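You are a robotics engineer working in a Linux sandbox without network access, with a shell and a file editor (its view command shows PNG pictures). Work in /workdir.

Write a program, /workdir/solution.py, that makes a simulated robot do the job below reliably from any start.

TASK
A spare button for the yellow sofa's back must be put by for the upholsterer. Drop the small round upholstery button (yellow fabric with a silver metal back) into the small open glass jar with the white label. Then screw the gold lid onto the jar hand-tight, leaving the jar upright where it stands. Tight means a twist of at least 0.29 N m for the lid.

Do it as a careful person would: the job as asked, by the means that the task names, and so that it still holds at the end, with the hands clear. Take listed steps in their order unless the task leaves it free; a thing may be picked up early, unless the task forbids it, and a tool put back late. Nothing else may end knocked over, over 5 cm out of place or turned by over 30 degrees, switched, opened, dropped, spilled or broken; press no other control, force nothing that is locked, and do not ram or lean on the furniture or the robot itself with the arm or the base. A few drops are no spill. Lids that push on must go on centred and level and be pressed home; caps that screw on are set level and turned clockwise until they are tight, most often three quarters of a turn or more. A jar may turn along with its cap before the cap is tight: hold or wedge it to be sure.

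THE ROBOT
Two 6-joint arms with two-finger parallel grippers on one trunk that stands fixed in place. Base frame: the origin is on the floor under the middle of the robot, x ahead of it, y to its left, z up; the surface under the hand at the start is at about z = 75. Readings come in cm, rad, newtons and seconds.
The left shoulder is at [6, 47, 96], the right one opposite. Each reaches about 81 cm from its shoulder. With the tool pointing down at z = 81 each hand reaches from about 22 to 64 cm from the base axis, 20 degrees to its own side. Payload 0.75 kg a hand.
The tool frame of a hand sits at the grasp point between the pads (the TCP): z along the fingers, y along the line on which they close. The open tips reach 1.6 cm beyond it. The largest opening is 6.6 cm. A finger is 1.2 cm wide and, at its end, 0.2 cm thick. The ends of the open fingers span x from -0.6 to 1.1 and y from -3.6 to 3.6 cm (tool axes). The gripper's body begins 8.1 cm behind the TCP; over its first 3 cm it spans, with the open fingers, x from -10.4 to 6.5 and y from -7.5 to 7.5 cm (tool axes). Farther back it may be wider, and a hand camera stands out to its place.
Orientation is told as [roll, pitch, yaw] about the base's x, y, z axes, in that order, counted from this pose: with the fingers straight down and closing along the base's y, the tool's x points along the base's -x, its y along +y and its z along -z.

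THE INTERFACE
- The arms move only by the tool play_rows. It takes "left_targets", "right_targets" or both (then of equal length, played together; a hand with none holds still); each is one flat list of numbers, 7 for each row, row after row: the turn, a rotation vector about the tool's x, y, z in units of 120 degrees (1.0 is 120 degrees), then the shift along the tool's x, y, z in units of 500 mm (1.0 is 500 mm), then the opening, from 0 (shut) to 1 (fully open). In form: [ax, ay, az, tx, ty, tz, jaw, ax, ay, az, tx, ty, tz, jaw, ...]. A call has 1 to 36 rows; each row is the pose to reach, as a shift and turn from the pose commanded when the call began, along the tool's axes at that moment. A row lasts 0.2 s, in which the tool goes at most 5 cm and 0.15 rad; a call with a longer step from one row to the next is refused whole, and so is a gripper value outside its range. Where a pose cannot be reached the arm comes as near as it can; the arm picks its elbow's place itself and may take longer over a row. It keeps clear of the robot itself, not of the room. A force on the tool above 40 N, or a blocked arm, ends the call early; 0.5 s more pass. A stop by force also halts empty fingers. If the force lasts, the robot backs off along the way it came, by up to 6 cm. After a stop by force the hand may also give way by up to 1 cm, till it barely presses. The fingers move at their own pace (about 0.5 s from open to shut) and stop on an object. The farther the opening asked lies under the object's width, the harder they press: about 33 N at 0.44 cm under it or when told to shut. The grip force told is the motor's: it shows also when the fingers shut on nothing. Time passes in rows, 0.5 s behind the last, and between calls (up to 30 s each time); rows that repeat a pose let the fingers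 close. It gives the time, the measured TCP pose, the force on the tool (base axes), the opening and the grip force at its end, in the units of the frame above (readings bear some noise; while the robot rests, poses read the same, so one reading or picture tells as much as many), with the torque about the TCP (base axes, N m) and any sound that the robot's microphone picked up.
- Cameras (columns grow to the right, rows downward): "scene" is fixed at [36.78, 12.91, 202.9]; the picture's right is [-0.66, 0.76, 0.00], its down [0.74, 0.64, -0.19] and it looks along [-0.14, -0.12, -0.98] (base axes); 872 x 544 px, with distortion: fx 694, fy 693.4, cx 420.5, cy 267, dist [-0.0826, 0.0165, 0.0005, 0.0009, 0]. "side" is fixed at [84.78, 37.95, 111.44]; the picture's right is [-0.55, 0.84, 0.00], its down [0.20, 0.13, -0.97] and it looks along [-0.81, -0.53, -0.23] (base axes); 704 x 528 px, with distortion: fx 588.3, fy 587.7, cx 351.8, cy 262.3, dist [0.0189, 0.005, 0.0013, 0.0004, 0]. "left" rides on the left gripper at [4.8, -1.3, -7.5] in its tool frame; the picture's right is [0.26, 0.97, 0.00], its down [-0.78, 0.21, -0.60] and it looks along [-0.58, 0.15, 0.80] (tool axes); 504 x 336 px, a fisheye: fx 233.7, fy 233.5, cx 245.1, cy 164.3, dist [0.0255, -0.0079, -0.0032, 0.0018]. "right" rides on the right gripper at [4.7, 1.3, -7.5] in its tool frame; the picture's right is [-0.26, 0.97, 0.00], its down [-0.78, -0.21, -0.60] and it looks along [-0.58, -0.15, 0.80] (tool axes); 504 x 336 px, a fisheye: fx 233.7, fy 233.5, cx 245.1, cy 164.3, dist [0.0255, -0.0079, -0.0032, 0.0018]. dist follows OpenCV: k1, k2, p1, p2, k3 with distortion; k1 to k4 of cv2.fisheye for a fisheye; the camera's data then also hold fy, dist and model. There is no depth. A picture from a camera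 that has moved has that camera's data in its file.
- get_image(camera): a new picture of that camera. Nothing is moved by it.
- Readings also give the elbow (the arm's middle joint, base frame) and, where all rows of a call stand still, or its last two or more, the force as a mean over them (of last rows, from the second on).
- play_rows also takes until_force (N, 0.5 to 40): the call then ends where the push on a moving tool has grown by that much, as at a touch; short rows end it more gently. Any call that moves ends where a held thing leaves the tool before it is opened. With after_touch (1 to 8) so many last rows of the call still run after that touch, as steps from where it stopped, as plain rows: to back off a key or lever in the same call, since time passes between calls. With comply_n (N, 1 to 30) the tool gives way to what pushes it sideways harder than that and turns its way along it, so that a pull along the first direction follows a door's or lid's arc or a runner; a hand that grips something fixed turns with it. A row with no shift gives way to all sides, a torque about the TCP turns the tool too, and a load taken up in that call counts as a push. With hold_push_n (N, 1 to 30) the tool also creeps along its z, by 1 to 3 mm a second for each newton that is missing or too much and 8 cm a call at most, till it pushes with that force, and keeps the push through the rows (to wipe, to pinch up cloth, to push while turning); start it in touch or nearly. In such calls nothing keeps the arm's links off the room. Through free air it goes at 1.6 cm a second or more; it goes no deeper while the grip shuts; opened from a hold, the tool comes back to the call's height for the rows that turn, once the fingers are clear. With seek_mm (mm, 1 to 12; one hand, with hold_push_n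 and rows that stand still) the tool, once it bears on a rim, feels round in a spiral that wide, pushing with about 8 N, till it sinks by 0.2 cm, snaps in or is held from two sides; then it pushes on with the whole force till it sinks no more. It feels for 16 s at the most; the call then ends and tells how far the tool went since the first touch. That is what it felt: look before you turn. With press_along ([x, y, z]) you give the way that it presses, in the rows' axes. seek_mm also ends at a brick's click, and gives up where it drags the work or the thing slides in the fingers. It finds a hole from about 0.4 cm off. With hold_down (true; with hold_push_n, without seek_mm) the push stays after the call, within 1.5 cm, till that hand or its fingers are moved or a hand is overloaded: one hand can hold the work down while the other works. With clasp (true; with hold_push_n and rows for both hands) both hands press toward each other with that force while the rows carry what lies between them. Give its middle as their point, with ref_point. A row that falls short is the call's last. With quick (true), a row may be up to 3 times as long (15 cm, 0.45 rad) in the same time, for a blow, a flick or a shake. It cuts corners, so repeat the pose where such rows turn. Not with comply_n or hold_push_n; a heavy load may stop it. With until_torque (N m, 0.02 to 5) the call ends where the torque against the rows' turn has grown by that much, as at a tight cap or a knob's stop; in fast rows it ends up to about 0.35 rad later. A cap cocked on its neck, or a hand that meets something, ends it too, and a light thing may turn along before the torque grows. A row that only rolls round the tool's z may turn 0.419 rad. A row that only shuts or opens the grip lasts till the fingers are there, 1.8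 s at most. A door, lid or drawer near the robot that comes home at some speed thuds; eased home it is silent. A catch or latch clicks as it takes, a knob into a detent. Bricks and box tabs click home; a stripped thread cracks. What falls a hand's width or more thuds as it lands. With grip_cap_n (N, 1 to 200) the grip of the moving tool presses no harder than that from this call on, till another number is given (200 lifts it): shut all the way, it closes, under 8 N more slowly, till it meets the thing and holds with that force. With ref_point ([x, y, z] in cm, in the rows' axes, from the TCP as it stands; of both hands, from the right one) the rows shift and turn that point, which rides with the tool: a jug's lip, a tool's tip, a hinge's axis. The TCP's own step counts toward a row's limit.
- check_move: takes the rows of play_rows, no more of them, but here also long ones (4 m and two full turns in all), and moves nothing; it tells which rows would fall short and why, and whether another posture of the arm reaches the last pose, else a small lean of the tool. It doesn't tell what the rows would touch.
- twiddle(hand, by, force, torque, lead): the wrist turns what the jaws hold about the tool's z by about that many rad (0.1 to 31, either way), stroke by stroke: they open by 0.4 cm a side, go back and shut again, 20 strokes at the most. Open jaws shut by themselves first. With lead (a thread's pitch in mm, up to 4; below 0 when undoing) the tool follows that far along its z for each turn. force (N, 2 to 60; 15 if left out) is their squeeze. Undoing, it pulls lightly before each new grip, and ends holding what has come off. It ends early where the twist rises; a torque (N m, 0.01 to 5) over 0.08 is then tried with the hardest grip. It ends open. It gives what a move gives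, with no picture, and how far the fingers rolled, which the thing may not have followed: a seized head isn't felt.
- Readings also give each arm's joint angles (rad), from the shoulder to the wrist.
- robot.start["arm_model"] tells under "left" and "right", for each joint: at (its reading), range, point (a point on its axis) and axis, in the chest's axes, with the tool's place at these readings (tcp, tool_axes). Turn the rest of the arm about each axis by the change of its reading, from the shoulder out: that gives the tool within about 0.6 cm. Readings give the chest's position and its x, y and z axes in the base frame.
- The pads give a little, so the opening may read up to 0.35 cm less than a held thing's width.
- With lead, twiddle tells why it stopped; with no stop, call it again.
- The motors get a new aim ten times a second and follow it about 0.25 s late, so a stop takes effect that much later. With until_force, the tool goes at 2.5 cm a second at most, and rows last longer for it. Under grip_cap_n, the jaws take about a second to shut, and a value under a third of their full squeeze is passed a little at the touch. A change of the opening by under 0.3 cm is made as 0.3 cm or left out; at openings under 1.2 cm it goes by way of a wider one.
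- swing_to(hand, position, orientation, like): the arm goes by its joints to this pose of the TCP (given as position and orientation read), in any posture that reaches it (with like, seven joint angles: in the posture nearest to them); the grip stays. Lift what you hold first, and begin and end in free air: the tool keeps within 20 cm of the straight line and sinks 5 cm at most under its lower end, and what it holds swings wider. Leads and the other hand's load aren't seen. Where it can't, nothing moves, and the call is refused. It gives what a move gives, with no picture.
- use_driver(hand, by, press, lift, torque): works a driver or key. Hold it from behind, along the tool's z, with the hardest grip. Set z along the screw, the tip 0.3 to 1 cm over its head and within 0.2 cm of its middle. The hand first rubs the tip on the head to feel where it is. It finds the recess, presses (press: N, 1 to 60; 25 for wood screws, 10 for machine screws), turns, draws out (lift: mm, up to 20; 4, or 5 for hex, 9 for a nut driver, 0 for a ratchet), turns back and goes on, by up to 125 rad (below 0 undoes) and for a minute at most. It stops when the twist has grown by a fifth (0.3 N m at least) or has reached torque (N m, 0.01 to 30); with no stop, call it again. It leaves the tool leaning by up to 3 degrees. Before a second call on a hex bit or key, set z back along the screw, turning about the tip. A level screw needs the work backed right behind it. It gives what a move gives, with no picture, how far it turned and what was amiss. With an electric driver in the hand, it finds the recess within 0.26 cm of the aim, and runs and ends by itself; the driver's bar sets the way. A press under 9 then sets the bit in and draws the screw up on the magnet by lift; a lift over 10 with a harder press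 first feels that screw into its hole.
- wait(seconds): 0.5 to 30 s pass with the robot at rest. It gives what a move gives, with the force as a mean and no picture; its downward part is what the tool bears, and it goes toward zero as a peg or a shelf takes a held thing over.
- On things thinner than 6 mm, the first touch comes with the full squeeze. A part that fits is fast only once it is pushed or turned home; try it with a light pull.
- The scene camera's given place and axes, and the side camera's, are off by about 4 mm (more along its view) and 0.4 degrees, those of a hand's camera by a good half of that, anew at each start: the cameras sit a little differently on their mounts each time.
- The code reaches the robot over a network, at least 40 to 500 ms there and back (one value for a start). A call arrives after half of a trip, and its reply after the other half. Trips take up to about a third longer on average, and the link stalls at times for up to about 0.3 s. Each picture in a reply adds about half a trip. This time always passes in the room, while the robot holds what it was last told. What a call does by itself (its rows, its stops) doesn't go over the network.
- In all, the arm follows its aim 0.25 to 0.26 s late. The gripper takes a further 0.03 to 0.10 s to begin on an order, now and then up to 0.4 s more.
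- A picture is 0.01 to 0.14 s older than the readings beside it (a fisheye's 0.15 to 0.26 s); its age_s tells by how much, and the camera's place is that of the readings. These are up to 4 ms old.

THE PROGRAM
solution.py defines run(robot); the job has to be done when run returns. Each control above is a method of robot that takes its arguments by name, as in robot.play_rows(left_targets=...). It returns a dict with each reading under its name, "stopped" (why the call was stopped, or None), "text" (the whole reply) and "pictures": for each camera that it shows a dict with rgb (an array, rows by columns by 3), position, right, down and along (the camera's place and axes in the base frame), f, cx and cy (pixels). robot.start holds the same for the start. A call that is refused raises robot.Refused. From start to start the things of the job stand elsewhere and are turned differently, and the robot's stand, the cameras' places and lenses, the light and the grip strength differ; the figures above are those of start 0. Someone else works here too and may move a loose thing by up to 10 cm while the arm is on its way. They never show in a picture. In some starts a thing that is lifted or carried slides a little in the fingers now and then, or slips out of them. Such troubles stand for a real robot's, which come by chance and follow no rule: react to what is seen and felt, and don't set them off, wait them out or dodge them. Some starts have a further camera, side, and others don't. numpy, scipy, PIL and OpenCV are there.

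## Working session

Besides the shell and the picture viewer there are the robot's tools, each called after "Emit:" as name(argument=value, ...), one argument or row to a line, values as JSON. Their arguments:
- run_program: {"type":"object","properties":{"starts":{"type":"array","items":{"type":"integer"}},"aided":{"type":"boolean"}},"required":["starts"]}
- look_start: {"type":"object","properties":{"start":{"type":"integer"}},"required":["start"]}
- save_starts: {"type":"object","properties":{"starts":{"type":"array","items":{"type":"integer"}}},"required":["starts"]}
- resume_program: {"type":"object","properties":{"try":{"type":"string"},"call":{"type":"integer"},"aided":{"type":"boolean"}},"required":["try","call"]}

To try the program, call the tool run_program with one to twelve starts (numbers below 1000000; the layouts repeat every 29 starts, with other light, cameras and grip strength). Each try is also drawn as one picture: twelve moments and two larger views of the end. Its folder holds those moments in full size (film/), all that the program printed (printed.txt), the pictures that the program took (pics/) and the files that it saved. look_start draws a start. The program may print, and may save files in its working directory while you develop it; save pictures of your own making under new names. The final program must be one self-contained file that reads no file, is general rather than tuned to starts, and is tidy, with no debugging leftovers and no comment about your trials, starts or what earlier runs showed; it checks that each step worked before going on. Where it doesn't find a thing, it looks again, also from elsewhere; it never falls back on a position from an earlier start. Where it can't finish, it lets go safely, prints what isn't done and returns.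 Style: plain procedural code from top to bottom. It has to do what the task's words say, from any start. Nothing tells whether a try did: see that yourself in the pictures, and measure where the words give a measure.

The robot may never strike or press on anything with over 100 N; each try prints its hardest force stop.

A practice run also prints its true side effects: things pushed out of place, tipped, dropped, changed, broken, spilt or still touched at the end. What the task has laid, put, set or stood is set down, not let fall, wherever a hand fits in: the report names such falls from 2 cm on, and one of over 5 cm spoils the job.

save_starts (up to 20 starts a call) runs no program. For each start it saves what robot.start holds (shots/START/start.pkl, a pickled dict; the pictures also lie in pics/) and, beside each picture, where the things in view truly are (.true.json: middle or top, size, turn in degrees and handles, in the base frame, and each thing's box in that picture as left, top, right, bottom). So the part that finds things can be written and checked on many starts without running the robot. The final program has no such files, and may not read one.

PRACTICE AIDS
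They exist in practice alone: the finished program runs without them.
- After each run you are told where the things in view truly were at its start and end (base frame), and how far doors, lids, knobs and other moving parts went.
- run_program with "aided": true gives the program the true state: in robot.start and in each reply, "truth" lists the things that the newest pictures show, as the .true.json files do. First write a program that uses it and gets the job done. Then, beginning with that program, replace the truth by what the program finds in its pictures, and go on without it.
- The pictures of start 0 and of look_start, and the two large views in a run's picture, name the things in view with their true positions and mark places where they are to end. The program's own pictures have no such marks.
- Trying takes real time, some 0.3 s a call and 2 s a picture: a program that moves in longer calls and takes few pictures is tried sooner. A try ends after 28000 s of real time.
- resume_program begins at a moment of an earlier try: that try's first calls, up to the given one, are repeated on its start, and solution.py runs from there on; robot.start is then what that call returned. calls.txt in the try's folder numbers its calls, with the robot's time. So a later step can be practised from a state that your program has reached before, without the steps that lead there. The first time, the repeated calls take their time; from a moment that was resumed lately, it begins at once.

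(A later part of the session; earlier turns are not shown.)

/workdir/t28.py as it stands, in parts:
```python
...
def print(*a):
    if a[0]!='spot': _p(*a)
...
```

Emit:
resume_program(
  try="077_start124",
  call=114,
  aided=true,
)

```text
start 124: the program ran to its end; ended at 215 s after 3 calls; force stops 0; side effects: button jar is still touched; button jar/cap is still touched; picture: runs/089_start124/film.png
truly, at the start (base frame, cm): upholstery button middle [32.2, 17.4, 75.8], turned 145.0 degrees; button jar middle [52.5, 3.8, 79.6], turned 114.0 degrees; lid middle [40.0, -12.0, 75.7], turned -90.0 degrees; spare sofa leg middle [65.0, -6.0, 87.9], turned -86.0 degrees
truly, at the end (base frame, cm): upholstery button middle [52.4, 3.5, 76.3], turned 179.0 degrees; button jar middle [52.4, 3.3, 79.7], turned 108.0 degrees; lid middle [52.4, 3.3, 84.2], turned -29.0 degrees; fabric swatch middle [64.6, 12.9, 75.1], its own corners [[58.4, 19.7, 75.2], [57.8, 6.8, 75.1], [70.7, 6.1, 75.1], [71.3, 19.0, 75.1]], 100% lying open; spare sofa leg middle [65.0, -6.0, 87.9], turned -86.0 degrees; spare corner block middle [65.0, -6.0, 76.9], turned -86.0 degrees; fabric swatch middle [64.6, 28.9, 75.1], its own corners [[57.9, 35.3, 75.1], [58.3, 22.4, 75.1], [71.2, 22.6, 75.1], [70.8, 35.5, 75.1]], 100% lying open; scrubbing brush middle [79.0, 30.3, 79.2], turned -94.0 degrees; dial middle [90.0, 18.0, 79.8], turned to 0.0 degrees (shut 0.0, open 355.0); kitchen timer middle [90.0, 18.0, 76.7], turned -90.0 degrees; pressing board middle [67.8, -33.0, 75.7], turned -90.0 degrees; armrest cover middle [68.0, -33.4, 76.5], its own corners [[55.6, -17.7, 76.5], [55.7, -47.1, 76.5], [78.4, -48.1, 76.9], [78.4, -18.9, 76.6]], 100% lying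 open; fabric swatch middle [64.6, 44.9, 75.1], its own corners [[58.6, 52.0, 75.1], [57.6, 39.0, 75.1], [70.5, 37.9, 75.1], [71.5, 50.8, 75.2]], 100% lying open; tall glass middle [96.0, -4.0, 83.8], turned -90.0 degrees
truly, parts that move: sewing drawer slides from 0 (shut) to 320 (open) mm: 0 at the start, 0 to 0 on the way, 0 at the end; dial turns from 0 (shut) to 355 (open) degrees: 0 at the start, 0 to 0 on the way, 0 at the end; sticky lint roll turns from 0 (shut) to 360 (open) degrees: -0 at the start, -0 to -0 on the way, -0 at the end; linen drawer slides from 0 (shut) to 320 (open) mm: 0 at the start, 0 to 0 on the way, 0 at the end
lid {'name': 'lid', 'centre': [52.4, 3.4, 84.2], 'size': [5.8, 5.7, 1.5], 'yaw': -29.0, 'tilt': 1, 'foot_top_z': [83.4, 85.0]}
button jar {'name': 'button jar', 'centre': [52.4, 3.3, 79.7], 'size': [6.8, 6.8, 9.3], 'yaw': 108.0, 'tilt': 1, 'foot_top_z': [75.0, 84.4]}
```

Emit:
resume_program(
  try="077_start124",
  call=236,
  aided=true,
)

```text
start 124: the program ran to its end; ended at 410 s after 3 calls; force stops 0; side effects: none; picture: runs/090_start124/film.png
truly, at the start (base frame, cm): upholstery button middle [32.2, 17.4, 75.8], turned 145.0 degrees; button jar middle [52.5, 3.8, 79.6], turned 114.0 degrees; lid middle [40.0, -12.0, 75.7], turned -90.0 degrees; spare sofa leg middle [65.0, -6.0, 87.9], turned -86.0 degrees
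truly, at the end (base frame, cm): upholstery button middle [52.0, 3.0, 76.2], turned 164.0 degrees; button jar middle [52.1, 2.8, 79.6], turned 93.0 degrees; lid middle [52.1, 2.8, 83.9], turned 45.0 degrees; fabric swatch middle [64.6, 12.9, 75.1], its own corners [[58.4, 19.7, 75.2], [57.8, 6.8, 75.1], [70.7, 6.1, 75.1], [71.3, 19.0, 75.1]], 100% lying open; spare sofa leg middle [65.0, -6.0, 87.9], turned -86.0 degrees; spare corner block middle [65.0, -6.0, 76.9], turned -86.0 degrees; fabric swatch middle [64.6, 28.9, 75.1], its own corners [[57.9, 35.3, 75.1], [58.3, 22.4, 75.1], [71.2, 22.6, 75.1], [70.8, 35.5, 75.1]], 100% lying open; scrubbing brush middle [79.0, 30.3, 79.2], turned -94.0 degrees; dial middle [90.0, 18.0, 79.8], turned to 0.0 degrees (shut 0.0, open 355.0); fabric swatch middle [64.6, 44.9, 75.1], its own corners [[58.6, 52.0, 75.1], [57.6, 39.0, 75.1], [70.5, 37.9, 75.1], [71.5, 50.8, 75.2]], 100% lying open; kitchen timer middle [90.0, 18.0, 76.7], turned -90.0 degrees; pressing board middle [67.8, -33.0, 75.7], turned -90.0 degrees; armrest cover middle [68.0, -33.4, 76.5], its own corners [[55.6, -17.7, 76.5], [55.7, -47.1, 76.5], [78.4, -48.1, 76.9], [78.4, -18.9, 76.6]], 100% lying open
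truly, parts that move: dial turns from 0 (shut) to 355 (open) degrees: 0 at the start, 0 to 0 on the way, 0 at the end
lid {'name': 'lid', 'centre': [52.1, 2.8, 83.9], 'size': [5.8, 5.7, 1.5], 'yaw': 45.0, 'tilt': 0, 'foot_top_z': [83.1, 84.6]}
button jar {'name': 'button jar', 'centre': [52.1, 2.8, 79.6], 'size': [6.8, 6.8, 9.3], 'yaw': 93.0, 'tilt': 0, 'foot_top_z': [75.0, 84.3]}
```

Emit:
resume_program(
  try="077_start125",
  call=108,
  aided=true,
)

```text
start 125: the program ran to its end; ended at 193 s after 3 calls; force stops 0; side effects: button jar is still touched; button jar/cap is still touched; picture: runs/091_start125/film.png
truly, at the start (base frame, cm): upholstery button middle [30.4, -2.2, 75.8], turned 75.0 degrees; button jar middle [45.7, -8.4, 79.6], turned -80.0 degrees; spare sofa leg middle [60.0, -11.0, 87.9], turned -86.0 degrees; lid middle [35.0, -17.0, 75.7], turned -90.0 degrees; fabric swatch middle [59.6, 7.9, 75.1], its own corners [[53.4, 14.7, 75.2], [52.8, 1.8, 75.1], [65.7, 1.1, 75.1], [66.3, 14.0, 75.1]], 100% lying open; spare corner block middle [60.0, -11.0, 76.9], turned -86.0 degrees; fabric swatch middle [59.6, 23.9, 75.1], its own corners [[52.9, 30.3, 75.1], [53.3, 17.4, 75.1], [66.2, 17.6, 75.1], [65.8, 30.5, 75.1]], 100% lying open
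truly, at the end (base frame, cm): upholstery button middle [45.5, -9.1, 76.3], turned 57.0 degrees; button jar middle [45.9, -9.0, 79.7], turned -80.0 degrees; lid middle [45.9, -9.1, 84.2], turned 24.0 degrees; spare sofa leg middle [60.0, -11.0, 87.9], turned -86.0 degrees; spare corner block middle [60.0, -11.0, 76.9], turned -86.0 degrees; fabric swatch middle [59.6, 7.9, 75.1], its own corners [[53.4, 14.7, 75.2], [52.8, 1.8, 75.1], [65.7, 1.1, 75.1], [66.3, 14.0, 75.1]], 100% lying open; fabric swatch middle [59.6, 23.9, 75.1], its own corners [[52.9, 30.3, 75.1], [53.3, 17.4, 75.1], [66.2, 17.6, 75.1], [65.8, 30.5, 75.1]], 100% lying open; pressing board middle [62.8, -38.0, 75.7], turned -90.0 degrees; armrest cover middle [63.0, -38.4, 76.5], its own corners [[50.6, -22.7, 76.5], [50.7, -52.1, 76.5], [73.4, -53.1, 76.9], [73.4, -23.9, 76.6]], 100% lying open; scrubbing brush middle [74.0, 25.3, 79.2], turned -94.0 degrees; dial middle [85.0, 13.0, 79.8], turned to 0.0 degrees (shut 0.0, open 355.0); kitchen timer middle [85.0, 13.0, 76.7], turned -90.0 degrees
truly, parts that move: dial turns from 0 (shut) to 355 (open) degrees: 0 at the start, 0 to 0 on the way, 0 at the end
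lid {'name': 'lid', 'centre': [45.9, -9.1, 84.2], 'size': [5.8, 5.7, 1.5], 'yaw': 24.0, 'tilt': 0, 'foot_top_z': [83.4, 85.0]}
button jar {'name': 'button jar', 'centre': [45.9, -9.0, 79.7], 'size': [6.8, 6.8, 9.3], 'yaw': -80.0, 'tilt': 0, 'foot_top_z': [75.0, 84.3]}
```

```bash
cd /workdir && cp cand.py solution.py && cmp solution.py runs/077_start125/solution.py && echo "final restored"; python - <<'E'
import glob,re
end={117:(38,26),119:(79,1),120:(-20,93),121:(49,156),123:(82,-109),125:(103,-91)}
for s in range(116,126):
    Y=[[float(x) for x in re.findall(r"'yaw': (\S+),",open(f).read())] for f in sorted(glob.glob(f'runs/*_start{s}/printed.txt'))[1:]]
    e=end.get(s,Y[-1]); print(s,((Y[0][0]-Y[0][1])-(e[0]-e[1]))%360)
E
```

```text
final restored
116 268.0
117 270.0
118 270.0
119 270.0
120 270.0
121 270.0
122 265.0
123 271.0
124 271.0
125 270.0
```

```bash
cd /workdir && wc -l solution.py && cmp solution.py runs/077_start125/solution.py && echo same && python3 -m py_compile solution.py && echo compiles
```

```text
991 solution.py
same
compiles
```

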